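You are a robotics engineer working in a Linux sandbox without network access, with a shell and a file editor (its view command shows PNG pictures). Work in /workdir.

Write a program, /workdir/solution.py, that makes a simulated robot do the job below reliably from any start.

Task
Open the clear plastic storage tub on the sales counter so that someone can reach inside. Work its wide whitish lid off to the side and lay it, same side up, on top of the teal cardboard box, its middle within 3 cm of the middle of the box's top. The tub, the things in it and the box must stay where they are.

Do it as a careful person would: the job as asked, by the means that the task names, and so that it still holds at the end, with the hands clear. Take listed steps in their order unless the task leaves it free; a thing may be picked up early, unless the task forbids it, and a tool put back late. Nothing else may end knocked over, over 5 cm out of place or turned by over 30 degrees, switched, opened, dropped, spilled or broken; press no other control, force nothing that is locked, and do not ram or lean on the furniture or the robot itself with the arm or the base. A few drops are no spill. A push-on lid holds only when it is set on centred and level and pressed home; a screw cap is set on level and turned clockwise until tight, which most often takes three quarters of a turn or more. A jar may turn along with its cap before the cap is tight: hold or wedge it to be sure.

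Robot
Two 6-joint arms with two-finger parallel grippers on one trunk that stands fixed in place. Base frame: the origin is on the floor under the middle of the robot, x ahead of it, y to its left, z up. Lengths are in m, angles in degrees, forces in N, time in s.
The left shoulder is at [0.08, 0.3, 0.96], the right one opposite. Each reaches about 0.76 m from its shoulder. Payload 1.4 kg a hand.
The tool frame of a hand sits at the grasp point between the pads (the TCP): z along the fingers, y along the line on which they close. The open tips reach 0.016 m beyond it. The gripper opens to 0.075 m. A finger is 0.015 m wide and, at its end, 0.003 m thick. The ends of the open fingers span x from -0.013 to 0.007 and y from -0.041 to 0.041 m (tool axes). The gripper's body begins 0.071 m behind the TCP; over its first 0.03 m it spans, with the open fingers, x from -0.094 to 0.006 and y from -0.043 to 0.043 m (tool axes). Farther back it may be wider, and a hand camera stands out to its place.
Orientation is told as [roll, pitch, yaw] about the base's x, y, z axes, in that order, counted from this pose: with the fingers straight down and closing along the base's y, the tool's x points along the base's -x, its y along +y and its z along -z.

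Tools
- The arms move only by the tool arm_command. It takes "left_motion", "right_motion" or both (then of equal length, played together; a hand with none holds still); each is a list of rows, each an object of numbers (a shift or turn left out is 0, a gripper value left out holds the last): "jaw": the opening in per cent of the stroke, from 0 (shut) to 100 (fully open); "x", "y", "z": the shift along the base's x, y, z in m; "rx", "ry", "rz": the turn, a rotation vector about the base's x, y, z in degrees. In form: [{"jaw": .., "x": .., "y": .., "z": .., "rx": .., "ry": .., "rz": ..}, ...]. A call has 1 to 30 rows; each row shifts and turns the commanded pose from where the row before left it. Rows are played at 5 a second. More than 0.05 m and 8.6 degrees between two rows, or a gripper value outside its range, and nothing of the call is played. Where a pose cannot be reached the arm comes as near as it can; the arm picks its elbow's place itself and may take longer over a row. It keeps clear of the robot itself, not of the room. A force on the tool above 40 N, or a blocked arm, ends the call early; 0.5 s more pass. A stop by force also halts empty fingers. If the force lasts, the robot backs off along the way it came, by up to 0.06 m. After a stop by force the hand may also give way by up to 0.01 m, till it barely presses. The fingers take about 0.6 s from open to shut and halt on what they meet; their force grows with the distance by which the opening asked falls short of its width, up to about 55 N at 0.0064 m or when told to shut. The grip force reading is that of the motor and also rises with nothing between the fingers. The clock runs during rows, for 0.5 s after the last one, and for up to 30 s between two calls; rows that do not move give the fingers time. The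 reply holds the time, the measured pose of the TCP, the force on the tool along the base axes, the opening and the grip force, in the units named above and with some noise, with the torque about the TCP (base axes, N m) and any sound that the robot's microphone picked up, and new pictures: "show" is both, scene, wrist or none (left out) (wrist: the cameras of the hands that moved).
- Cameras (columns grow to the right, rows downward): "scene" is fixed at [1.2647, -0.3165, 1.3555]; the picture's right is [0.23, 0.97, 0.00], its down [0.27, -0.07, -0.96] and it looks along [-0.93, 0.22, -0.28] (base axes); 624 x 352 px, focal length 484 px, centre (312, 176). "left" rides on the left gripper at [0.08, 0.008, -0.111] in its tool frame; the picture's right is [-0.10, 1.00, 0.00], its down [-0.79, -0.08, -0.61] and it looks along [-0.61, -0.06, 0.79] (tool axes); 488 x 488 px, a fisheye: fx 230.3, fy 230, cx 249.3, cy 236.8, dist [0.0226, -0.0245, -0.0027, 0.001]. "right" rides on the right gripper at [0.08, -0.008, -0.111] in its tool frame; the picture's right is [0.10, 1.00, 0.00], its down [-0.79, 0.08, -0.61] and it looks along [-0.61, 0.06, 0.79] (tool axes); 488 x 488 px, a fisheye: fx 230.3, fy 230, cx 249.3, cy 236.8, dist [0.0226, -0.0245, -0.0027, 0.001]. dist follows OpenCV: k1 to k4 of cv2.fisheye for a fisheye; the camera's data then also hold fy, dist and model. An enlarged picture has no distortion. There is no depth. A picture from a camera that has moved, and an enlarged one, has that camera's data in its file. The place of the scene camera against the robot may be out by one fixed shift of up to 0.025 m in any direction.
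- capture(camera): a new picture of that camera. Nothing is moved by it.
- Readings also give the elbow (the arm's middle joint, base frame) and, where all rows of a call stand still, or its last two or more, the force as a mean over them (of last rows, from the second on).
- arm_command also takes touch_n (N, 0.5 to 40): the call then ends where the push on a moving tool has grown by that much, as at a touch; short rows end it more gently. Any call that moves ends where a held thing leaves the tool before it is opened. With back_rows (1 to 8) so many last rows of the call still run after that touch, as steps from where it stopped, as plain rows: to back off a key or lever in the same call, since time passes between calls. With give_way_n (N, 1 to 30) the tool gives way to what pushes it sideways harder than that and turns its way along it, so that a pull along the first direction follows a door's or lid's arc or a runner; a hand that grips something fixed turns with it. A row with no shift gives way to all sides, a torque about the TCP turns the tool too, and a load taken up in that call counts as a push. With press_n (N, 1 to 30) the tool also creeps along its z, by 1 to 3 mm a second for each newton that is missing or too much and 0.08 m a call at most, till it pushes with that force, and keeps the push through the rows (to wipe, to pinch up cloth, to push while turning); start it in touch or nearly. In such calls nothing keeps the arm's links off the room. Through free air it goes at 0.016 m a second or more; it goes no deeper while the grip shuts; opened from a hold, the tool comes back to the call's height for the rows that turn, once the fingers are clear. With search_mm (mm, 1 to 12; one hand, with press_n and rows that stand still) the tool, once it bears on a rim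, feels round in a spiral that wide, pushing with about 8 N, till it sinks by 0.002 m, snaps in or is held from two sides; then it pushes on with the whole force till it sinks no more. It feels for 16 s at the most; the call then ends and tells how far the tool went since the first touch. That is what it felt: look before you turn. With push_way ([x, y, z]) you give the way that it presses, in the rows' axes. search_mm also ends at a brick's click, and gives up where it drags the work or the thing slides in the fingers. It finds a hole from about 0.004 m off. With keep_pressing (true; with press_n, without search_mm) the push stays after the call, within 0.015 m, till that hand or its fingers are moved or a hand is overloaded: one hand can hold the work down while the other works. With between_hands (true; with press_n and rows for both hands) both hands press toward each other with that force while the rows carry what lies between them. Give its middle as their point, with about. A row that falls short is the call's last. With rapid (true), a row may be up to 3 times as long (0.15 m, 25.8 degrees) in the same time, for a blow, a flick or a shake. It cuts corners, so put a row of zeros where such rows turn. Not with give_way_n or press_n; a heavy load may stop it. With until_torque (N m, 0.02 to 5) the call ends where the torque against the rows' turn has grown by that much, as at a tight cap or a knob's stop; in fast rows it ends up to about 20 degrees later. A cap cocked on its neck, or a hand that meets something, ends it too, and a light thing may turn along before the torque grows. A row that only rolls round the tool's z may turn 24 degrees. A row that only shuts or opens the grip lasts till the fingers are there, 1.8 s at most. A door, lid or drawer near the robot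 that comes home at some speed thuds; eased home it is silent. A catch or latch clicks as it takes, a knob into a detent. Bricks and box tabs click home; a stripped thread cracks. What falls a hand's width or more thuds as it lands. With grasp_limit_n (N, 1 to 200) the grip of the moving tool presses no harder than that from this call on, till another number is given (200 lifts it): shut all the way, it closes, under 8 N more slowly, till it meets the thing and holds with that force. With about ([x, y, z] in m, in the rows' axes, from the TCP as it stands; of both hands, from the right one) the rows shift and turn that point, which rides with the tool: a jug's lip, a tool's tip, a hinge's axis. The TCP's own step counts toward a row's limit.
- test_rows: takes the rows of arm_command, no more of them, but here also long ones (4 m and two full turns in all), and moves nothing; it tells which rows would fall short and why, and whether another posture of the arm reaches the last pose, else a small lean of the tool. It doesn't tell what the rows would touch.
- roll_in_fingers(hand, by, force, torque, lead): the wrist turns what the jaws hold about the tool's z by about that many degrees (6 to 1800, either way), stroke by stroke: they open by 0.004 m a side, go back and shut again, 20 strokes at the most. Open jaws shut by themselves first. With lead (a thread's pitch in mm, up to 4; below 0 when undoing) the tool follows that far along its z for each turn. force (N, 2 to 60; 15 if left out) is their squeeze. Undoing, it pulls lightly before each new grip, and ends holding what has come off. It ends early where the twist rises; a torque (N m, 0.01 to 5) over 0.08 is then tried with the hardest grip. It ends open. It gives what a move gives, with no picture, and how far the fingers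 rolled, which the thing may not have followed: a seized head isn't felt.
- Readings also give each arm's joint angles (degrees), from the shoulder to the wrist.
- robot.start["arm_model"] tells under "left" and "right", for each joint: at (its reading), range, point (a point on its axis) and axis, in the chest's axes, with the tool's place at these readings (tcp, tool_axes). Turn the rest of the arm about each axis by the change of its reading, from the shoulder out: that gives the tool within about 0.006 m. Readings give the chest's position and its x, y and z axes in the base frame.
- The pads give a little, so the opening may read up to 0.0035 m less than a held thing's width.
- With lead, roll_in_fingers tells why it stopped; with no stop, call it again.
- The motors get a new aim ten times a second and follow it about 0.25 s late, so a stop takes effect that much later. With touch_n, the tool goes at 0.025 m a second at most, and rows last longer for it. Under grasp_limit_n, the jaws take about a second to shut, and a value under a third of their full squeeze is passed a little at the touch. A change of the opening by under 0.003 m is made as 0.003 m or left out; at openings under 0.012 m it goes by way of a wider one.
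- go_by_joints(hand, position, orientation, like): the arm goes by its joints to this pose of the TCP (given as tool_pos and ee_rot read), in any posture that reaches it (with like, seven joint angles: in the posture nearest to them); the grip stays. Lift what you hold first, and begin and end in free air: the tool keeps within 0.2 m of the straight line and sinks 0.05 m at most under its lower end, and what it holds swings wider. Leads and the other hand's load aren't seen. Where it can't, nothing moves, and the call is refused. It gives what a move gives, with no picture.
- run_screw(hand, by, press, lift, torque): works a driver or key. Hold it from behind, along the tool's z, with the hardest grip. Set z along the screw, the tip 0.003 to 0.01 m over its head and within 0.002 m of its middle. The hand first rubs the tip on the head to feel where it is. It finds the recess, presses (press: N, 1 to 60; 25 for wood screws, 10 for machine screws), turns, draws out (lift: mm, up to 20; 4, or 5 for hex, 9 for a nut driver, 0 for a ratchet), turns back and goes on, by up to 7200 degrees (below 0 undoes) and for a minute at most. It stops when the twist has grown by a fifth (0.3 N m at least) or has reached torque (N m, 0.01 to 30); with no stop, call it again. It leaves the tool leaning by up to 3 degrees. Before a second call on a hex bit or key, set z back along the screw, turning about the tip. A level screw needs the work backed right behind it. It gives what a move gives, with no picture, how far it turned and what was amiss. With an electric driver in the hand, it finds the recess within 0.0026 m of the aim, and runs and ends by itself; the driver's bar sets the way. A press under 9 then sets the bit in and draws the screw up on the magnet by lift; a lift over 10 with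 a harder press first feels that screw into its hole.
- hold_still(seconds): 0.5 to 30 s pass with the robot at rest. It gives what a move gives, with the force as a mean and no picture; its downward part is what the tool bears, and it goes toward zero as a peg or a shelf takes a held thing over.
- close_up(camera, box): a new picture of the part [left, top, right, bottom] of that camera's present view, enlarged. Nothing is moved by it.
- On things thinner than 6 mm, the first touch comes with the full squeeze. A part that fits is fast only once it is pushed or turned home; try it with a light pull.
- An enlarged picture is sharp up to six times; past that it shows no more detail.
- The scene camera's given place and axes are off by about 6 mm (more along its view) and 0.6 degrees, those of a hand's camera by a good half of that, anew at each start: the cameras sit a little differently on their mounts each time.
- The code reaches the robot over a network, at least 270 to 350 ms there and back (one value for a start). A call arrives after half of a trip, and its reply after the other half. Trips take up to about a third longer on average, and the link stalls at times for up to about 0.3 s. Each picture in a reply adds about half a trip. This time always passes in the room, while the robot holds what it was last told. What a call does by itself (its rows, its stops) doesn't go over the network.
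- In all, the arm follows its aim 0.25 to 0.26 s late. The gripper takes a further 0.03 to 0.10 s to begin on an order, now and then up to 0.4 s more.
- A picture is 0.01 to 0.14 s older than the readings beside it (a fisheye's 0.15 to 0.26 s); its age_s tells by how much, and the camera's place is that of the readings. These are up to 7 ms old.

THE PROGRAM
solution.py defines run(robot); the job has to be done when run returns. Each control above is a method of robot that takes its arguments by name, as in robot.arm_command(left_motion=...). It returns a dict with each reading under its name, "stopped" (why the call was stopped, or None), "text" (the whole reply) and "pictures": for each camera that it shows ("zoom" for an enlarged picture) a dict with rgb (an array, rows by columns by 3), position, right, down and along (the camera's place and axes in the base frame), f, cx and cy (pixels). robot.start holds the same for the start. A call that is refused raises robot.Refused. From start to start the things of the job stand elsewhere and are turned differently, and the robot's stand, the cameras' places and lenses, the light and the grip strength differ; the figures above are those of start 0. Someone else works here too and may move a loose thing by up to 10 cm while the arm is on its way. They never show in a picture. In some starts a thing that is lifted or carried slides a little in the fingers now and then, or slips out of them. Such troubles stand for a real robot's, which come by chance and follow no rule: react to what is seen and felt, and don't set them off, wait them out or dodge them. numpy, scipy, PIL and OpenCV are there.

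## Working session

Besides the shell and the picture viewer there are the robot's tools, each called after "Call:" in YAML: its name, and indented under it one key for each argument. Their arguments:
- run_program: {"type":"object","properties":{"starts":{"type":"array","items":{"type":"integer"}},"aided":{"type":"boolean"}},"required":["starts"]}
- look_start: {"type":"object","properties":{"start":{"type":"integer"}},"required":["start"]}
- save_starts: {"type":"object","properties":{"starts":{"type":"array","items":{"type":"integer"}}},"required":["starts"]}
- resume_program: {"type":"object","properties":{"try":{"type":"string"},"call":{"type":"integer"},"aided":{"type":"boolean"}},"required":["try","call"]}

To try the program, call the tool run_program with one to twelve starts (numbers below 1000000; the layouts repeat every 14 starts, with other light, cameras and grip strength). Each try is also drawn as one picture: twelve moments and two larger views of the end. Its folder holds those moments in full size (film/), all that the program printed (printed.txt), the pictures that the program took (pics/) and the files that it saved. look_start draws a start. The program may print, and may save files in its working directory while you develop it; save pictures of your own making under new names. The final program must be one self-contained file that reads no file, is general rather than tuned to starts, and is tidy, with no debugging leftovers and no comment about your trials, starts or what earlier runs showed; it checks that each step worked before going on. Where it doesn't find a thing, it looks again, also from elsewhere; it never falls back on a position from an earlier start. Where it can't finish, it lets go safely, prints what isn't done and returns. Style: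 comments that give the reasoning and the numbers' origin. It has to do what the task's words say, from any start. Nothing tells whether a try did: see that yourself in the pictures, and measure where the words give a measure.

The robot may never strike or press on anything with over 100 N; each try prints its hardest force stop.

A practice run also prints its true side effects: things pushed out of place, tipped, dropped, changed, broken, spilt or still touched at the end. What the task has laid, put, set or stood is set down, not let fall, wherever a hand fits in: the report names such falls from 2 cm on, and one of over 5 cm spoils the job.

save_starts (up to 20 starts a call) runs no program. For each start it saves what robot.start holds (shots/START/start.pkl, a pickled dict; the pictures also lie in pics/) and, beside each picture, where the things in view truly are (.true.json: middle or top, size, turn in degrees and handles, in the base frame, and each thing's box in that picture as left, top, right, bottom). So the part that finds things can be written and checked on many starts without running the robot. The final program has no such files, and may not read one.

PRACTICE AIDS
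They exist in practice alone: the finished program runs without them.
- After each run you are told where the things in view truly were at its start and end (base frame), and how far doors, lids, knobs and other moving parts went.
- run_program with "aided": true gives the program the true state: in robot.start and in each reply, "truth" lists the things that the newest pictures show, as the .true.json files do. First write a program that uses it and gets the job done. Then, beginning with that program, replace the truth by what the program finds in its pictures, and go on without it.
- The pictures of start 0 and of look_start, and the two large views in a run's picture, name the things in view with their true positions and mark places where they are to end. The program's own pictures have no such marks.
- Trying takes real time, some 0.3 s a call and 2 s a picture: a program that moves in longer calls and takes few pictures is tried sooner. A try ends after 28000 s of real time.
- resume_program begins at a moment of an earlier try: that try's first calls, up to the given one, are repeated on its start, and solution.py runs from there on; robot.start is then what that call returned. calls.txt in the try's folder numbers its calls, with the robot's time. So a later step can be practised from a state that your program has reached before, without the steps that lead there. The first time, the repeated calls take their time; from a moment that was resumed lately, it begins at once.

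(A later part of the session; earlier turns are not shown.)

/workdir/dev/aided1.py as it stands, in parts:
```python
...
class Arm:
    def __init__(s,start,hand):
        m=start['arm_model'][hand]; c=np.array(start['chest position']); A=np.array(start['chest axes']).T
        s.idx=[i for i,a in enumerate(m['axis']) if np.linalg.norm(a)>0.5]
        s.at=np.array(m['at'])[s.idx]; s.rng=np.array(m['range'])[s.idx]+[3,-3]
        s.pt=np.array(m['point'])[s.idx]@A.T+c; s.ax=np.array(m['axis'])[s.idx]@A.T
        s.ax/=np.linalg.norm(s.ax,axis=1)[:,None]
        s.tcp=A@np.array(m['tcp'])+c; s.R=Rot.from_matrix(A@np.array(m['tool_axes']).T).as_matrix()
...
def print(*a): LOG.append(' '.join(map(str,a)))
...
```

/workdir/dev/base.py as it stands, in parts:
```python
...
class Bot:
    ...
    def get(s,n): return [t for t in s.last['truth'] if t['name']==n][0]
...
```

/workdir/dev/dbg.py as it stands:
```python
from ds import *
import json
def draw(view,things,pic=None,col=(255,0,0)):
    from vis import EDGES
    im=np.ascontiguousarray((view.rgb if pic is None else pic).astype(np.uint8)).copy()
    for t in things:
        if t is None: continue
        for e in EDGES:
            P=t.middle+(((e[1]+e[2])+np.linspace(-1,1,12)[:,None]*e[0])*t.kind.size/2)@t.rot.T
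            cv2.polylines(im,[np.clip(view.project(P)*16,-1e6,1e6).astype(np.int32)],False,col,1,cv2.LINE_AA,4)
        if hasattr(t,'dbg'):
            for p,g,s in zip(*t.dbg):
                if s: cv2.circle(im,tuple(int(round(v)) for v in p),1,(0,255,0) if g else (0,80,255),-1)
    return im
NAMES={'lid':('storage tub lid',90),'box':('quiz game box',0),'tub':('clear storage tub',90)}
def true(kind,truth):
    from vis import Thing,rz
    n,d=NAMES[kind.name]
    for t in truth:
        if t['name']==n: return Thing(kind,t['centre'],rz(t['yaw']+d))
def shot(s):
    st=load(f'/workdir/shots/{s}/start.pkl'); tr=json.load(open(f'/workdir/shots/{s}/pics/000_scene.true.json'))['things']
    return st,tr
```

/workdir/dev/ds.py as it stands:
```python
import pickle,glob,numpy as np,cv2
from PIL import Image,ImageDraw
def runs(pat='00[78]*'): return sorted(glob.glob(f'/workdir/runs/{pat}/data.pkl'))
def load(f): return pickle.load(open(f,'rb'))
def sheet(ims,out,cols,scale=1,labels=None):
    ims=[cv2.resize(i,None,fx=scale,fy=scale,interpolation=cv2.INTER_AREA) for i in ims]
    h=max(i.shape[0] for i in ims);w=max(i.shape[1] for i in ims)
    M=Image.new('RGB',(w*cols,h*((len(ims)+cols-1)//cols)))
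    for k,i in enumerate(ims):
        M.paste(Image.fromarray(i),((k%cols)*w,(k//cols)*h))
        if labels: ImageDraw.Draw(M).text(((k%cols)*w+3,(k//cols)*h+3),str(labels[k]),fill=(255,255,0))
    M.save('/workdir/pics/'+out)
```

View /workdir/pics/a.png

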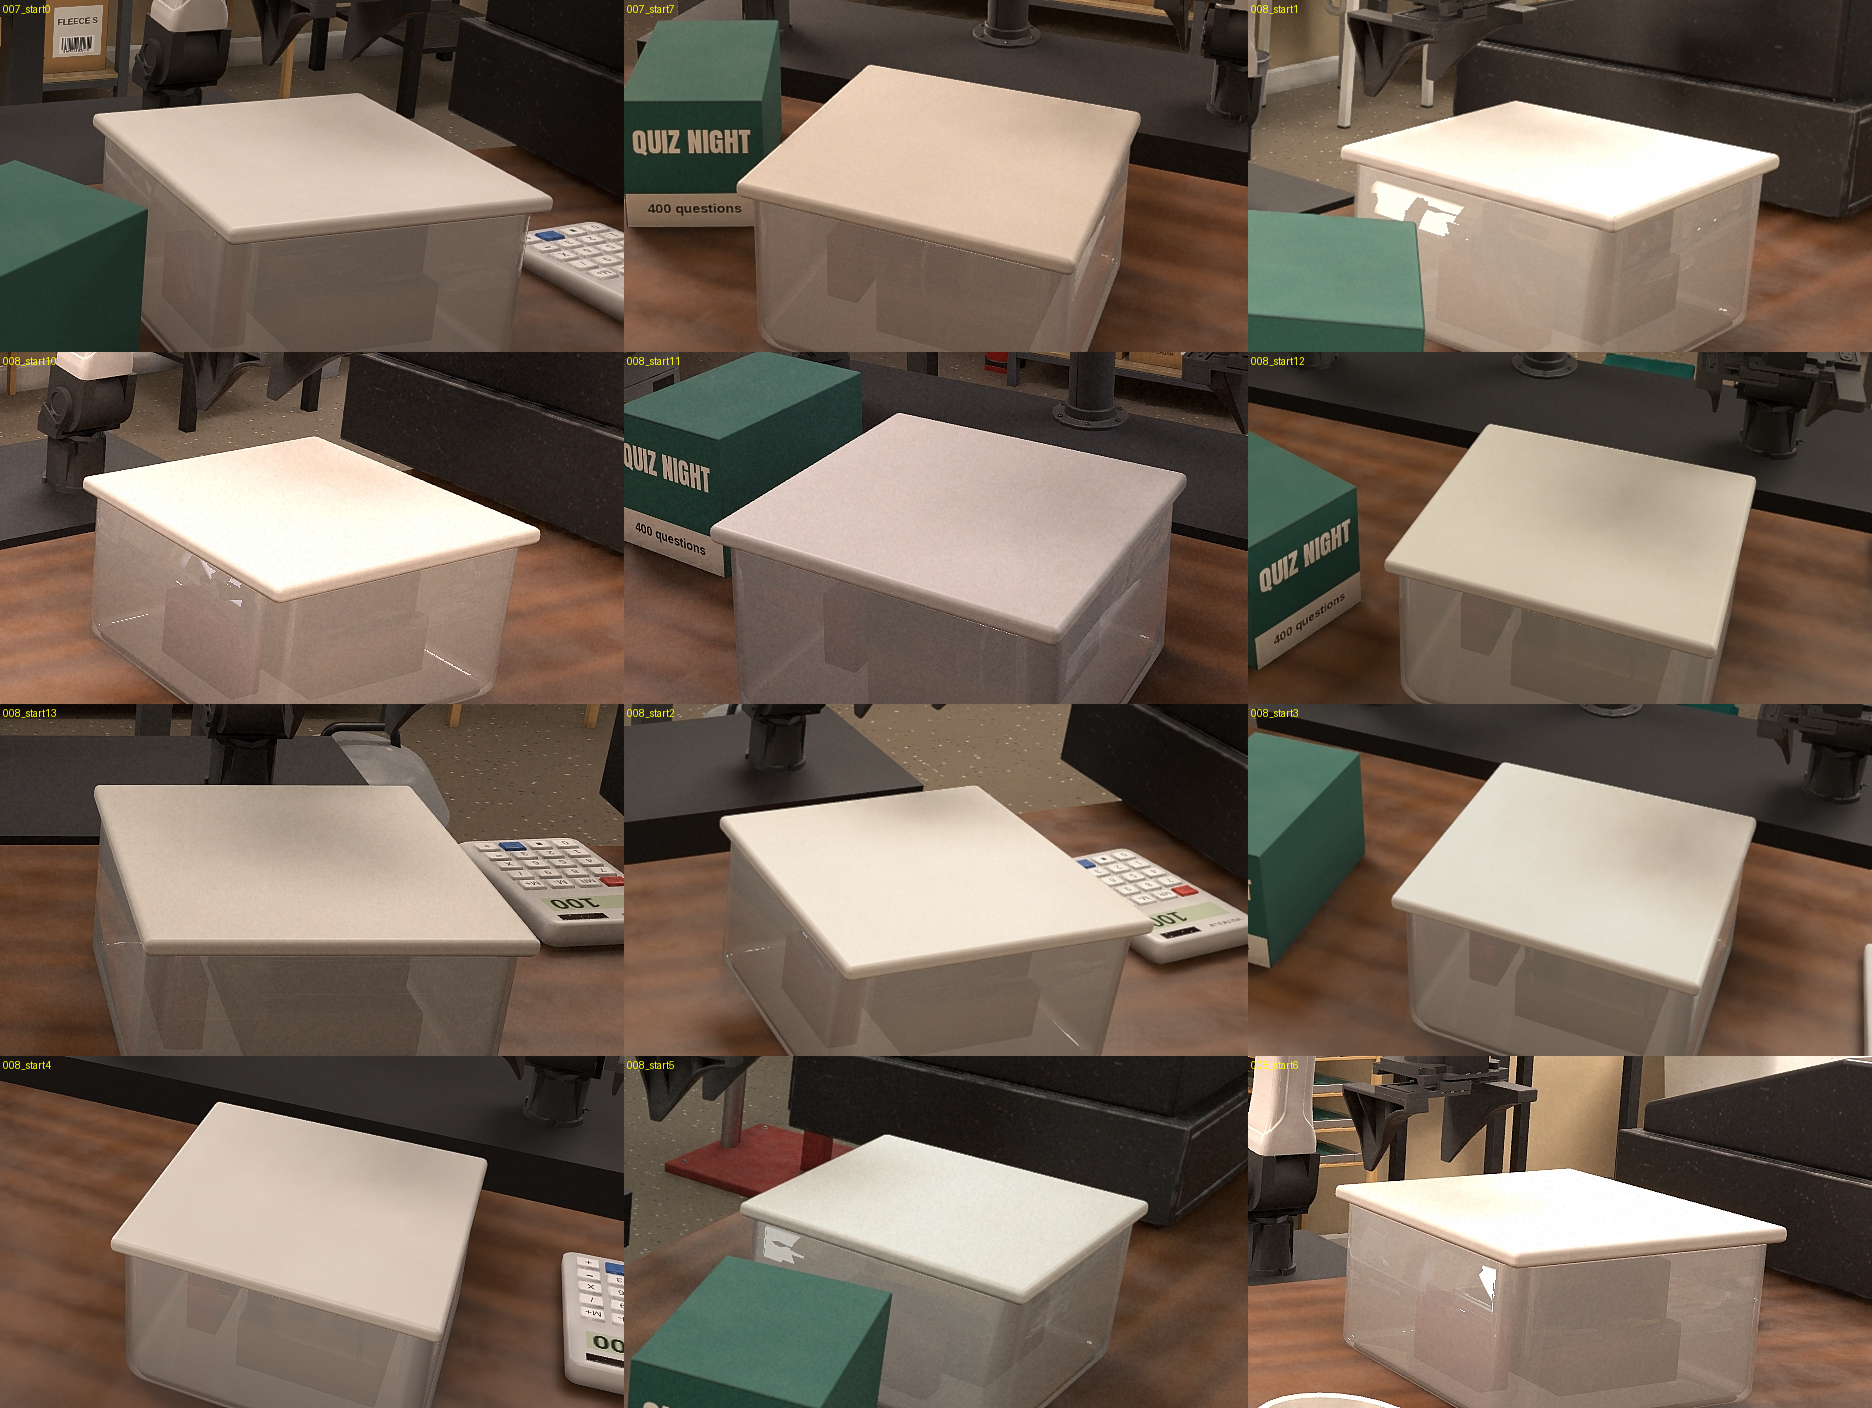

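```bash
cd /workdir/dev && cp vis.py vis_old.py && cat > vis.py <<'E'
import cv2
import numpy as np
from scipy.spatial.transform import Rotation

UP = np.array([0.0, 0.0, 1.0])
def turn(v): return Rotation.from_rotvec(v, degrees=True).as_matrix()
def turn_of(m): return Rotation.from_matrix(m).as_rotvec(degrees=True)
def rz(a): return turn(np.multiply.outer(a, UP))
def heading(v): return float(np.degrees(np.arctan2(v[1], v[0])))
def wrap(a, period=360.0): return (a + period / 2) % period - period / 2
def norm(v): return np.linalg.norm(v, axis=-1)
def unit(v): return v / (norm(v)[..., None] + 1e-12)
def ramp(v, low, high): return np.clip((v - low) / (high - low), 0, 1)

class View:
    def __init__(self, picture):
        self.rgb = cv2.GaussianBlur(np.asarray(picture["rgb"], np.float32), (0, 0), 0.7)
        self.eye = np.array(picture["position"], float)
        self.axes = np.array([picture[k] for k in ("right", "down", "along")], float)
        self.f = np.array([picture["f"], picture.get("fy", picture["f"])])
        self.middle = np.array([picture["cx"], picture["cy"]]) - 0.5
        self.dist = picture["dist"] if picture.get("model") == "fisheye" else None
        self.size = np.array(self.rgb.shape[1::-1])
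    def project(self, points):
        p = (points - self.eye) @ self.axes.T
        if self.dist is None:
            return p[..., :2] / np.maximum(p[..., 2:], 1e-3) * self.f + self.middle
        r = np.linalg.norm(p[..., :2], axis=-1, keepdims=True) + 1e-9
        t = np.minimum(np.arctan2(r, p[..., 2:]), 1.5)
        return p[..., :2] / r * t * np.polyval([*self.dist[::-1], 1], t * t) * self.f + self.middle
    def shows(self, uv):
        inside = ((uv > 2) & (uv < self.size - 3)).all(-1)
        if self.dist is not None:
            inside &= np.linalg.norm(uv - self.middle, axis=-1) < 1.08 * self.f[0]
        return inside
    def colour(self, uv):
        flat = np.asarray(uv, np.float32).reshape(-1, 2)
        grid = np.resize(flat, (len(flat) // 1024 + 1, 1024, 2))
        out = cv2.remap(self.rgb, grid, None, cv2.INTER_LINEAR, borderMode=cv2.BORDER_REPLICATE)
        return out.reshape(-1, 3)[:len(flat)].reshape(*uv.shape[:-1], 3)

def white(rgb): return rgb.min(-1)
def teal(rgb):
    r, g, b = np.moveaxis(rgb, -1, 0)
    return ramp((g - r) / (g + r + 12), 0.04, 0.14) * (b < 1.25 * g + 4) * (b > 0.5 * g)

class Kind:
    def __init__(self, name, size, radius):
        self.name, self.size, self.radius = name, np.array(size), radius

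LID = Kind("lid", (0.206, 0.216, 0.011), 0.004)
BOX = Kind("box", (0.11, 0.17, 0.11), 0.0005)
TUB = Kind("tub", (0.2, 0.21, 0.11), 0.012)

class Thing:
    def __init__(self, kind, middle, rot, score=0.0):
        self.kind, self.middle, self.rot, self.score = kind, np.array(middle, float), rot, score
    @property
    def yaw(self): return heading(self.rot[:, 0])
    @property
    def tilt(self): return float(np.degrees(np.arccos(min(1.0, self.rot[2, 2]))))
    def corners(self):
        signs = np.array([(i, j, k) for i in (-1, 1) for j in (-1, 1) for k in (-1, 1)])
        return self.middle + signs * self.kind.size / 2 @ self.rot.T
    def hides(self, eye, points):
        a, d = (eye - self.middle) @ self.rot, (points - eye) @ self.rot + 1e-12
        half = self.kind.size / 2 + 0.004
        t0, t1 = (-half - a) / d, (half - a) / d
        near, far = np.minimum(t0, t1).max(-1), np.maximum(t0, t1).min(-1)
        return (near < far) & (near < 1) & (far > 0)

E3=np.eye(3)
EDGES = np.array([(E3[k], i * E3[(k + 1) % 3], j * E3[(k + 2) % 3]) for k in range(3) for i in (-1, 1) for j in (-1, 1)])

def edge_points(kind, spacing):
    half = kind.size / 2 - kind.radius
    points, index = [], []
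    for i, (along, a, b) in enumerate(EDGES):
        length = 2 * half @ along
        count = int(length / spacing) or int(0.04 / spacing)
        for t in (np.arange(count) + 0.5) / count - 0.5:
            p = (a + b) * half + 0.94 * t * length * along
            if kind is BOX and p[2] < -0.025 and not along[1]: continue
            if kind is LID and (a + b)[2] < 0: continue
            if kind is TUB and (a + b)[2] > 0: continue
            points.append(p); index.append(i)
    return np.array(points), np.array(index)

def sight(kind, points, index, eye):
    """eye in the thing's frame (…,3)"""
    ray = eye[..., None, :] - points
    na, nb = EDGES[index, 1], EDGES[index, 2]
    a, b = (ray * na).sum(-1), (ray * nb).sum(-1)
    outline, crease = (a > 0) != (b > 0), (a > 0) & (b > 0)
    out = unit(np.abs(b)[..., None] * na + np.abs(a)[..., None] * nb)
    out = np.where(crease[..., None], unit(na + nb - 0.6 * UP * (kind is LID)), out)
    if kind is TUB: crease &= False
    if kind is LID: crease &= EDGES[index, 0, 2] == 0
    return outline, crease, out

def contrast(kind, inner, outer):
    if kind is BOX:
        return teal(inner) - teal(outer)
    return np.clip((white(inner) - white(outer)) / (white(inner) + 20) / 0.25, -1, 1)

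def search(view, kind, middles, rots, reach=0.007, count=4, hidden=()):
    ring = np.array([(0, 0, 0)] + [(np.cos(a), np.sin(a), 0) for a in np.arange(8) * np.pi / 4])
    p = middles[:, None] + ring * 0.75 * kind.size[0] / 2 + UP * kind.size[2] / 2 * (kind is not TUB)
    uv = view.project(p)
    rgb = view.colour(uv)
    if kind is BOX:
        fill = teal(rgb)
    elif kind is LID:
        w = white(rgb); mid = np.median(w, axis=1, keepdims=True)
        fill = ((np.abs(w - mid) < 0.15 * mid) & (w > 85) & (w > 0.62 * rgb.max(-1)))
    else: fill = np.ones(uv.shape[:2])
    for thing in hidden: fill = np.maximum(fill, thing.hides(view.eye, p))
    fill = fill.mean(1)
    keep = np.flatnonzero((fill > 0.75) & view.shows(uv[:, 0]))
    if not len(keep): return []
    points, index = edge_points(kind, 0.035)
    found = []
    m = middles[keep]
    for rot in rots:
        outline, crease, out = sight(kind, points, index, (view.eye - m) @ rot)
        i, j = np.nonzero(outline | crease if kind is LID else outline)
        p = m[i] + (points[j] + kind.radius * out[i, j]) @ rot.T
        uv = view.project(p)
        across = across_edge(view, p, uv, EDGES[index[j], 0] @ rot.T, view.project(m[i]))
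        step = across * (reach * view.f[0] / norm(p - view.eye))[:, None]
        c = contrast(kind, view.colour(uv - step), view.colour(uv + step)) * view.shows(uv + step)
        for thing in hidden: c = np.where(thing.hides(view.eye, p), 0.3, c)
        found.append(np.bincount(i, c, len(m)) / np.maximum(np.bincount(i, minlength=len(m)), 1) * fill[keep])
    found = np.array(found)
    best = []
    for k in np.argsort(-found, axis=None)[:3000]:
        r, i = np.unravel_index(k, found.shape)
        if all(norm(m[i] - t.middle) > 0.05 or np.trace(rots[r] @ t.rot.T) < 2.88 for t in best):
            best.append(Thing(kind, m[i], rots[r], found[r, i]))
            if len(best) == count: break
    return best

def across_edge(view, p, uv, along, middle):
    along = unit(view.project(p + 0.002 * along) - uv)
    across = np.c_[-along[:, 1], along[:, 0]]
    return across * np.where((across * (uv - middle)).sum(1) < 0, -1, 1)[:, None]

def fit(view, guess, spread, start=0.012, hidden=(), dbg=None):
    kind = guess.kind
    points, index = edge_points(kind, 0.008)
    x = np.zeros(6 + len(EDGES))
    weights = 1 / np.r_[spread, np.full(len(EDGES), SHADE)]
    steps = np.linspace(-1, 1, 41)
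    for reach in np.r_[np.geomspace(start, 0.003, 6), 0.003, 0.003]:
        middle, rot = guess.middle + x[:3], turn(x[3:6]) @ guess.rot
        outline, crease, out = sight(kind, points, index, (view.eye - middle) @ rot)
        use = outline | crease
        shaded = (crease & (kind is LID))[use]
        p = middle + (points + kind.radius * out)[use] @ rot.T + (shaded * x[6 + index[use]])[:, None] * UP
        uv = view.project(p)
        across = across_edge(view, p, uv, EDGES[index[use], 0] @ rot.T, view.project(middle))
        along = np.c_[-across[:, 1], across[:, 0]]
        pixels = view.f[0] / norm(p - view.eye)
        span = np.maximum(reach * pixels, 2.0)
        offsets = span[:, None] * steps
        line = uv[:, None] + offsets[..., None] * across[:, None]
        half = np.maximum(0.8, 0.0008 * pixels)[:, None, None] * across[:, None]
        def band(shift):
            return np.mean([view.colour(line + shift * half + k * along[:, None]) for k in (-1.5, 0, 1.5)], axis=0)
        inner, outer = band(-1), band(1)
        if kind is BOX:
            a, b = teal(band(-3)), teal(band(3))
            strength = norm(inner - outer) / 30 * np.where(outline[use, None], np.clip(a - b, 0, 1), 2 * a * b)
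        else:
            top = np.maximum.accumulate(white(band(-6)), axis=1)
            strength = (white(inner) - white(outer)) / (top + 20) / 0.1
            strength *= np.where(shaded[:, None], ramp(white(inner) / (top + 1), 0.78, 0.93), 1)
        seen = view.shows(uv)
        for thing in hidden:
            seen &= ~thing.hides(view.eye, p)
        liked = strength * np.exp(-0.5 * (steps / 0.8) ** 2)
        peak = (strength[:, 1:-1] >= strength[:, :-2]) & (strength[:, 1:-1] >= strength[:, 2:])
        k = np.argmax(liked[:, 1:-1] * peak, axis=1) + 1
        rows = np.arange(len(k))
        trust = np.clip(strength[rows, k], 0, 1) * peak[rows, k - 1] * seen
        miss = offsets[rows, k]
        moves = [np.tile(e, (len(p), 1)) for e in E3] + [np.cross(e, p - middle) * np.pi / 180 for e in E3]
        jac = np.array([((view.project(p + 1e-4 * d) - uv) * across).sum(1) * 1e4 for d in moves]).T
        jac = np.c_[jac, np.eye(len(EDGES))[index[use]] * (shaded * jac[:, 2])[:, None]]
        dx = np.zeros(len(x))
        for soft in (0.6, 0.4, 0.3, 0.25):
            w = trust / (1 + ((miss - jac @ dx) / (soft * span)) ** 2) ** 2 / NOISE ** 2
            info = jac.T @ (w[:, None] * jac) + np.diag(weights ** 2)
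            dx = np.linalg.solve(info, jac.T @ (w * miss) - weights ** 2 * x)
        x += dx
    good = (trust > 0.2) & (np.abs(miss - jac @ dx) < np.maximum(1.0, 0.0012 * pixels))
    res=Thing(kind, guess.middle + x[:3], turn(x[3:6]) @ guess.rot, good.sum() / max(seen.sum(), 0.6 * len(seen), 1))
    res.dbg=(line[rows,k],good,seen); res.rms=np.sqrt(np.mean((miss - jac @ dx)[good]**2)) if good.any() else 9
    res.shade=x[6:][np.abs(x[6:])>1e-6]; res.sd=np.sqrt(np.diag(np.linalg.inv(info)))[:6]
    return res
NOISE=1.0
SHADE=0.0012

def grid(low, high, step):
    axes = [np.arange(a, b + 1e-6, s) for a, b, s in zip(low, high, np.broadcast_to(step, 3))]
    return np.stack(np.meshgrid(*axes), -1).reshape(-1, 3)
E
cat > t6.py <<'E'
from vis import *
from dbg import *
import time,sys
np.set_printoptions(precision=1,suppress=True,linewidth=200)
ims=[]
def near(v,T,spread,hidden=()):
    G=grid(T.middle-0.04,T.middle+0.04,0.008)
    c=search(v,T.kind,G,rz(T.yaw+np.array([-5,0,5.])),0.006,3,hidden)
    f=[fit(v,g,spread,hidden=hidden) for g in c]
    return max(f,key=lambda t:t.score)
for f in runs():
    D={}
    for tag,r in load(f):
        if 'zoom' in r['pictures']: D[tag]=(View(r['pictures']['zoom']),r['truth'])
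    txt=f.split('/')[3][4:]
    sp=[0.05,0.05,0.05,0.6,0.6,10]
    v,tr=D['box0']; T=true(BOX,tr); b=near(v,T,sp); eb=b.middle-T.middle
    txt+=f' box {eb*1000} {wrap(b.yaw-T.yaw,180):.1f} {b.score:.2f}'
    if sys.argv[1]=='box0': ims.append(draw(v,[b]))
    for tag in ('lid0','lid3'):
        if tag not in D: continue
        v,tr=D[tag]; T=true(LID,tr); l=near(v,T,sp,[b])
        txt+=f' | {tag} {(l.middle-T.middle-eb)*1000} {wrap(l.yaw-T.yaw,180):.1f} {l.score:.2f} sh{l.shade*1000}'
        if tag==sys.argv[1]: ims.append(draw(v,[l]))
    print(txt)
sheet(ims[:12],'a.png',3)
E
python3 t6.py lid0
```

```text
start0 box [-6.2  6.8  1.9] -1.4 0.94 | lid0 [ 8.9 -1.5  4.5] -0.7 1.00 sh[1.2 2.2] | lid3 [10.3 -0.9  5. ] -0.6 1.00 sh[1. 2.]
start7 box [-22.2  -8.6  -6.9] -0.1 0.81 | lid0 [5.4 2.4 2.2] -0.4 1.00 sh[1.1 2.4] | lid3 [4.8 2.9 1.9] -0.2 1.00 sh[0.9 2.3]
start1 box [-9.3 15.8  1.4] 0.1 0.99 | lid0 [ 1.7 -3.6  1.9] 0.3 0.99 sh[1.1 2.9] | lid3 [ 0.8 -3.1  1.4] -0.2 1.00 sh[1.3 2.9]
start10 box [-2.4 -0.9  2.1] -0.0 0.96 | lid0 [ 4.2 -2.3  5.9] 0.1 1.00 sh[1.  2.4] | lid3 [ 4.5 -3.1  5.7] 0.3 0.99 sh[0.8 2. ]
start11 box [-14.3  -2.    2.7] 0.1 0.76 | lid0 [2.6 2.4 2.1] -0.1 1.00 sh[1.9 2.4] | lid3 [2.  1.9 1.8] -0.2 1.00 sh[1.8 2.2]
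start12 box [ 6.4  6.7 -6. ] 0.4 0.99 | lid0 [2.6 2.8 8.9] 0.3 1.00 sh[-0.   2.2] | lid3 [3.  2.5 8.9] 0.5 1.00 sh[0.  1.9]
start13 box [-7.3  2.7  3. ] -0.3 0.97 | lid0 [2.2 1.1 1.3] 0.2 1.00 sh[0.3 3.1] | lid3 [-1.2  0.7  0.1] -0.0 1.00 sh[0.7 0.9]
start2 box [ 3.3 -4.4 -4.5] -0.1 0.96 | lid0 [-10.1   9.9   0.2] 0.2 0.98 sh[-0.2 -0.3] | lid3 [-1.9  3.5  5. ] 0.2 0.99 sh[1.9 0.3]
start3 box [-17.1   1.5  -3.4] 0.1 0.99 | lid0 [2.9 3.1 4.5] -0.0 1.00 sh[0.3 2. ] | lid3 [3.7 3.4 4.7] -0.1 1.00 sh[0.  1.8]
start4 box [ -7.4 -17.5   8.8] 0.8 0.98 | lid0 [-0.3  3.5  2.2] 0.3 0.95 sh[0.2 0.3] | lid3 [-0.9  3.1  2.8] 0.0 0.95 sh[ 0.1 -0. ]
start5 box [-3.3 14.8  3.6] -0.3 0.99 | lid0 [ 2.9 -5.4  4. ] 0.2 1.00 sh[1.3 1.9] | lid3 [ 3.5 -6.3  4.6] 0.4 0.99 sh[0.8 1.7]
start6 box [-10.    4.4   8. ] 0.0 0.82 | lid0 [-11.2   9.1  -2.3] -1.2 1.00 sh[ 0.9 -0.7] | lid3 [ 5.3 -0.9  1.4] 0.3 1.00 sh[-0.2  1.4]
start8 box [-9.4 13.1  5.3] 0.5 0.92 | lid0 [ 6.2 -3.7  7.7] -0.1 0.99 sh[0.8 1.7] | lid3 [ 6.2 -3.   7.6] -0.1 0.99 sh[0.6 1.7]
start9 box [10.3 13.6  1.4] -0.4 0.97 | lid0 [4.1 1.8 4.1] -0.2 1.00 sh[1.9] | lid3 [4.2 2.3 4.3] 0.1 1.00 sh[1.8]
```

View /workdir/pics/a.png

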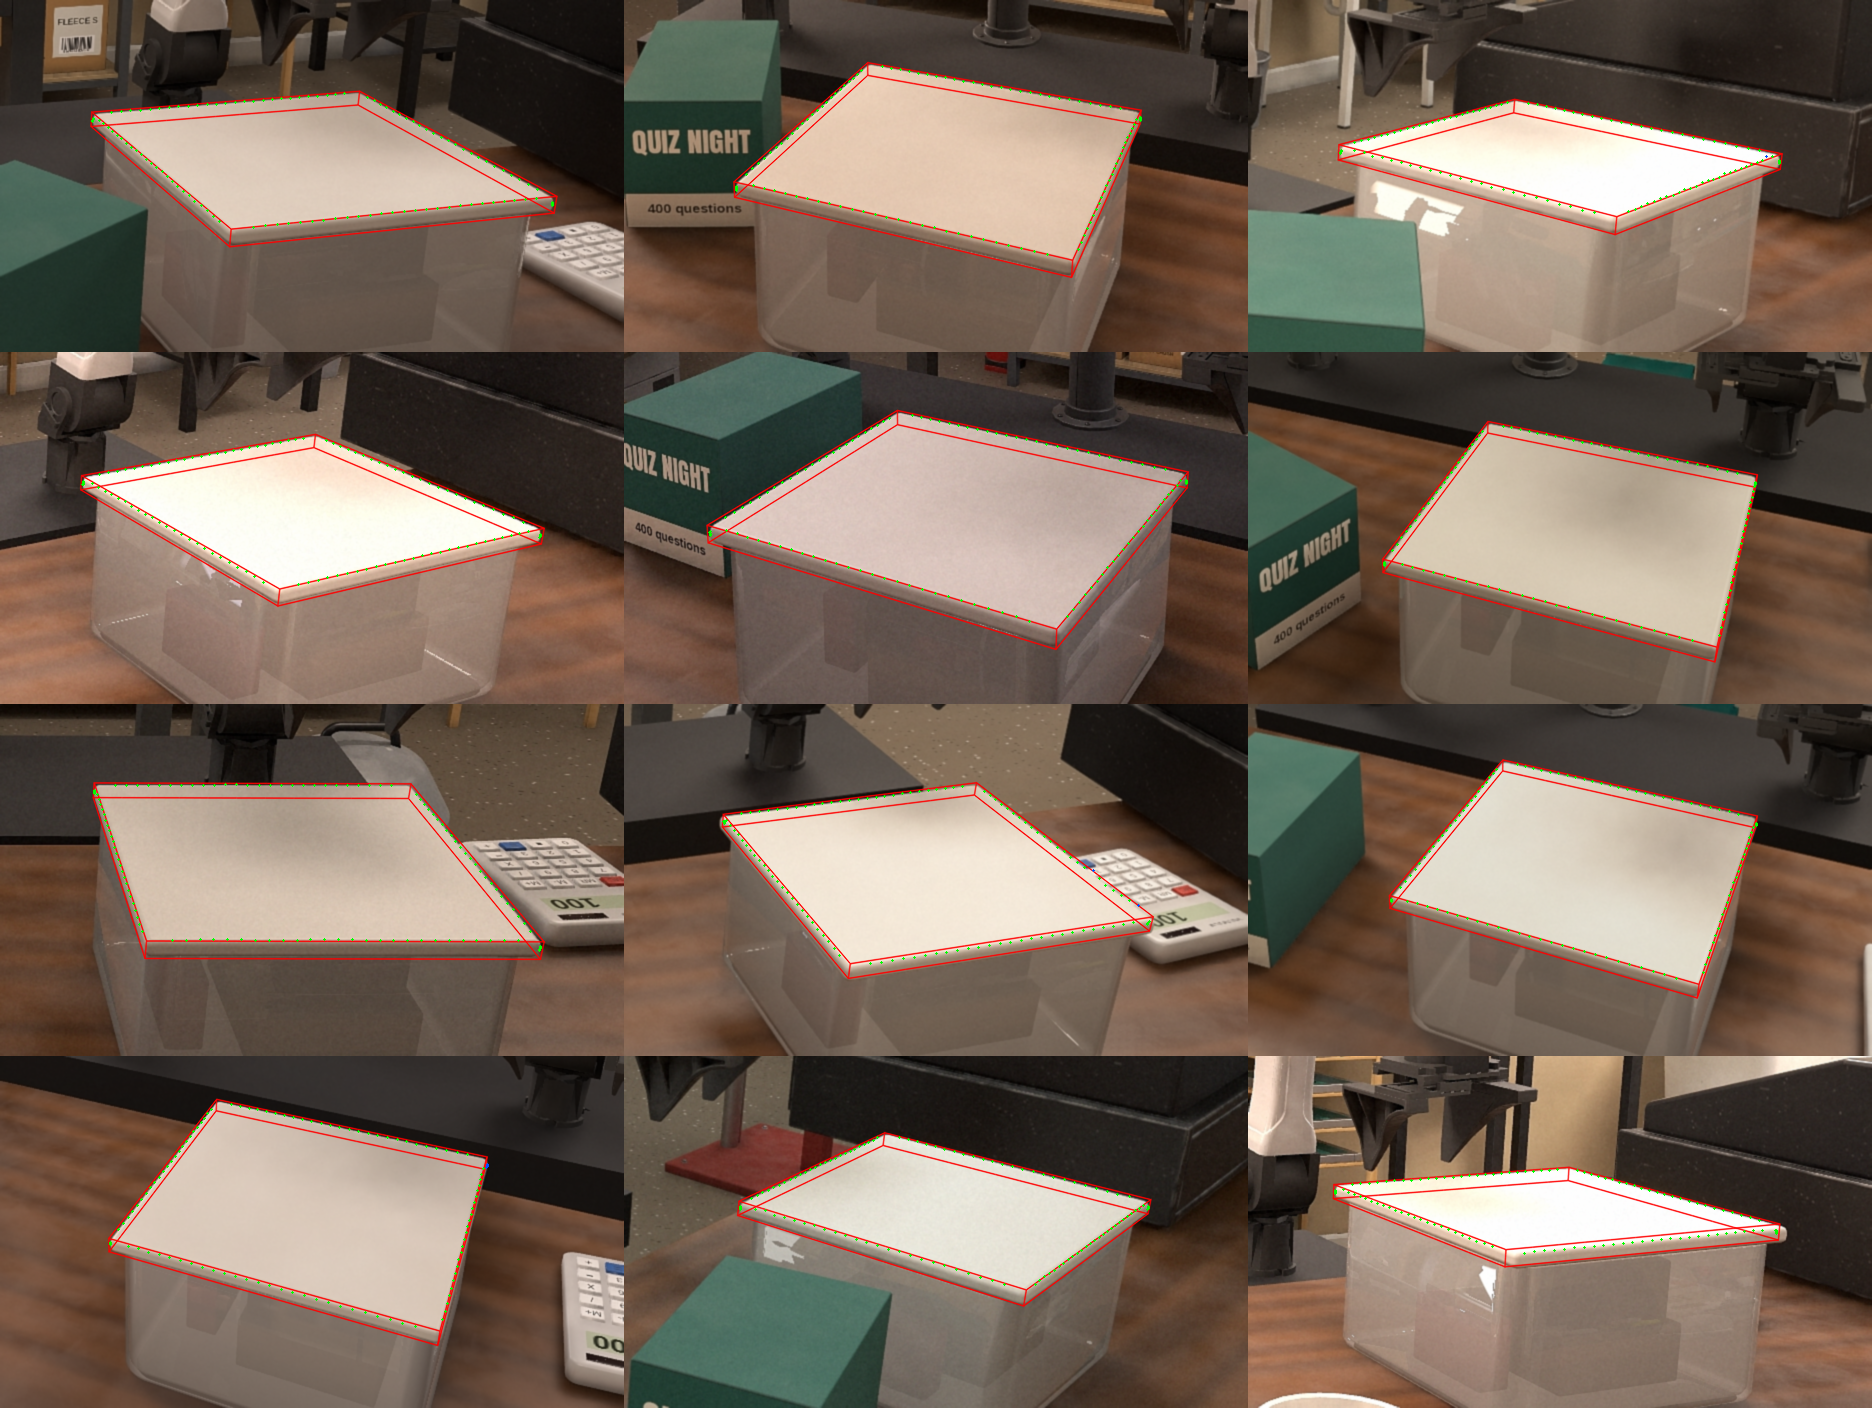

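```bash
cd /workdir/dev && sed -i 's/unit(na + nb - 0.6 \* UP \* (kind is LID))/unit(na + nb)/' vis.py && cat > t7.py <<'E'
from vis import *
from dbg import *
import time,sys
from multiprocessing import Pool
np.set_printoptions(precision=0,suppress=True,linewidth=200)
rng=np.random.default_rng(0)
def near(v,T,spread,hidden=()):
    m=T.middle+rng.uniform(-.01,.01,3)
    G=grid(m-0.04,m+0.04,0.008)
    tilts=[(0,0,0)] if spread[3]<1 else [(0,0,0),(4,0,0),(-4,0,0),(0,4,0),(0,-4,0)]
    c=search(v,T.kind,G,[turn(t)@r for t in tilts for r in rz(T.yaw+rng.uniform(-2,2)+np.array([-5,0,5.]))],0.006,3,hidden)
    f=[fit(v,g,spread,hidden=hidden) for g in c]
    return max(f,key=lambda t:t.score) if f else Thing(T.kind,[0,0,0],np.eye(3))
def one(f):
    ims={}
    D={}
    for tag,r in load(f):
        if 'zoom' in r['pictures']: D[tag]=(View(r['pictures']['zoom']),r['truth'])
    txt=f.split('/')[3][4:]
    sp=[0.05,0.05,0.05,0.6,0.6,10]
    v,tr=D['box0']; T=true(BOX,tr); b=near(v,T,sp); eb=b.middle-T.middle
    for tag in ('lid0','lid2','held','above','down','end'):
        if tag not in D: continue
        v,tr=D[tag]; T=true(LID,tr); l=near(v,T,sp if tag in('lid0','lid2','end') else [.05,.05,.05,5,5,10],[b] if tag[:3]=='lid' else [])
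        tt=[t['tilt'] for t in tr if t['name']=='storage tub lid'][0]
        txt+=f' | {tag} {(l.middle-T.middle-eb)*1000} {wrap(l.yaw-T.yaw,180):.0f} t{l.tilt:.0f}/{tt} {l.score:.2f}'
        th=[l]
        if tag in('above','end'):
            b2=near(v,true(BOX,tr),sp,[l]); th.append(b2); txt+=f' B{(b2.middle-b.middle)*1000} {b2.score:.2f}'
        ims[tag]=draw(v,th)
    return txt,ims
res=Pool(8).map(one,runs())
for t,_ in res: print(t)
for tag in ('lid2','held','above','down','end'):
    sheet([i[tag] for _,i in res if tag in i][:12],tag+'.png',3)
E
nproc; time python3 t7.py
```

```text
2
start0 | lid0 [10. -2.  5.] -1 t0/0 1.00 | lid2 [10. -2.  5.] -0 t0/0 0.95 | held [-5. 11. -1.] -0 t1/1 0.95 | above [ 7. -2.  4.] -1 t2/2 0.95 B[ 0. -0. -0.] 0.88 | down [12. -3.  5.] -0 t5/6 0.92 | end [ 7. -3.  5.] -1 t0/0 1.00 B[ 0. -0. -0.] 0.42
start7 | lid0 [8. 4. 3.] -0 t0/0 1.00 | lid2 [8. 5. 3.] -0 t0/0 0.95 | held [8. 4. 2.] 0 t2/2 0.96 | above [6. 5. 3.] -0 t2/2 0.96 B[ 0.  0. -1.] 0.73 | down [1. 2. 1.] 0 t4/4 0.99 | end [6. 5. 4.] -0 t0/0 1.00 B[ -7. -15.  -5.] 0.48
start1 | lid0 [ 2. -4.  2.] 0 t0/0 0.99 | lid2 [-33.  67. -20.] -2 t1/0 0.80 | held [-10.  24.  -3.] 2 t1/1 0.95 | above [ 10. -16.   5.] -0 t3/4 0.91 B[-4.  4. -2.] 0.91 | down [-8. 17. -2.] -2 t4/3 0.81 | end [ 46. -41.  27.] -2 t3/0 0.87 B[-16.   6. -22.] 0.31
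start10 | lid0 [ 5. -3.  6.] -0 t1/0 1.00 | lid2 [ 4. -2.  5.] 0 t1/0 0.94 | held [-7. 11.  0.] 1 t3/3 0.95 | above [ 3. -3.  3.] 0 t4/4 0.96 B[ 2. -1.  1.] 0.90 | down [ 4. -3.  2.] 0 t6/6 0.95 | end [ 4. -3.  3.] -1 t1/0 1.00 B[ -8.   3. -14.] 0.43
start11 | lid0 [4. 3. 3.] -0 t0/0 1.00 | lid2 [4. 3. 3.] -0 t0/0 0.95 | held [8. 6. 3.] -0 t2/2 0.96 | above [3. 3. 2.] -0 t2/2 0.96 B[-0.  0. -0.] 0.74 | down [4. 3. 2.] -1 t3/3 0.97 | end [3. 3. 3.] -0 t0/0 1.00 B[-28. -30.  12.] 0.42
start12 | lid0 [ 5.  4. 11.] 0 t1/0 1.00 | lid2 [ 6.  4. 11.] -0 t1/0 0.95 | held [ 7.  3. 10.] 0 t1/0 0.93 | above [3. 1. 4.] 0 t1/1 0.98 B[0. 0. 0.] 0.99 | down [3. 3. 3.] 0 t4/4 0.98 | end [3. 3. 4.] 1 t1/0 1.00 B[-1. -0. -1.] 0.43
start13 | lid0 [4. 0. 2.] 0 t0/0 1.00 | lid2 [ 4. -0.  2.] 0 t0/0 0.95 | held [ 5. -1.  2.] 0 t4/4 0.95 | above [3. 1. 3.] 0 t1/1 0.97 B[-2. -0. -1.] 0.91 | down [4. 0. 3.] -0 t2/2 0.97 | end [4. 0. 3.] -0 t0/0 1.00 B[-2. -1. -5.] 0.34
start2 | lid0 [4. 0. 8.] 0 t1/0 0.94 | lid2 [4. 1. 8.] 1 t1/0 0.89
start3 | lid0 [5. 4. 6.] 0 t0/0 1.00 | lid2 [7. 4. 6.] 0 t0/0 0.96 | held [6. 5. 6.] -0 t3/3 0.97 | above [5. 5. 5.] -0 t1/1 0.98 B[-1. -1. -1.] 0.90 | down [5. 4. 5.] -0 t0/0 0.98 | end [5. 4. 5.] -0 t0/0 1.00 B[0. 0. 1.] 0.43
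start4 | lid0 [3. 5. 4.] 0 t1/0 1.00 | lid2 [3. 5. 5.] -0 t1/0 0.85 | held [5. 5. 5.] 0 t4/4 0.95 | above [-0.  1.  1.] 0 t2/1 0.94 B[2. 2. 2.] 0.94 | down [1. 2. 1.] 0 t2/2 0.95 | end [-1.  1.  1.] 0 t1/0 1.00 B[3. 2. 3.] 0.58
start5 | lid0 [ 3. -6.  4.] 0 t0/0 0.99 | lid2 [ 3. -7.  4.] 1 t0/0 0.87
start6 | lid0 [ 6. -1.  1.] -0 t0/0 1.00 | lid2 [ 6. -1.  1.] -0 t0/0 0.97 | held [-23.  31.  -5.] 1 t2/1 0.95 | above [ 5. -0.  2.] 0 t2/2 0.95 B[-0. -0.  0.] 0.75 | down [ 6. -1.  2.] 0 t1/2 0.94 | end [ 5. -1.  2.] 0 t0/0 0.99 B[-1.  0. -0.] 0.24
start8 | lid0 [ 6. -4.  8.] -0 t1/0 0.99 | lid2 [ 6. -4.  8.] 0 t1/0 0.93 | held [-18.  24.   3.] 2 t3/3 0.95 | above [ 9. -5.  3.] 0 t3/3 0.91 B[-1.  0. -0.] 0.86 | down [ 7. -4.  3.] 0 t5/5 0.92 | end [ 6. -4.  3.] 0 t1/0 1.00 B[-1.  0. -1.] 0.45
start9 | lid0 [5. 2. 4.] -0 t0/0 1.00 | lid2 [5. 2. 4.] 0 t0/0 0.95 | held [6. 2. 4.] -0 t7/8 0.96 | above [4. 2. 4.] -0 t5/5 0.95 B[1. 0. 1.] 0.88 | down [5. 2. 3.] -0 t5/5 0.95 | end [4. 1. 4.] -1 t0/0 1.00 B[3. 1. 3.] 0.46
real	0m13.873s
user	0m20.541s
sys	0m0.699s
```

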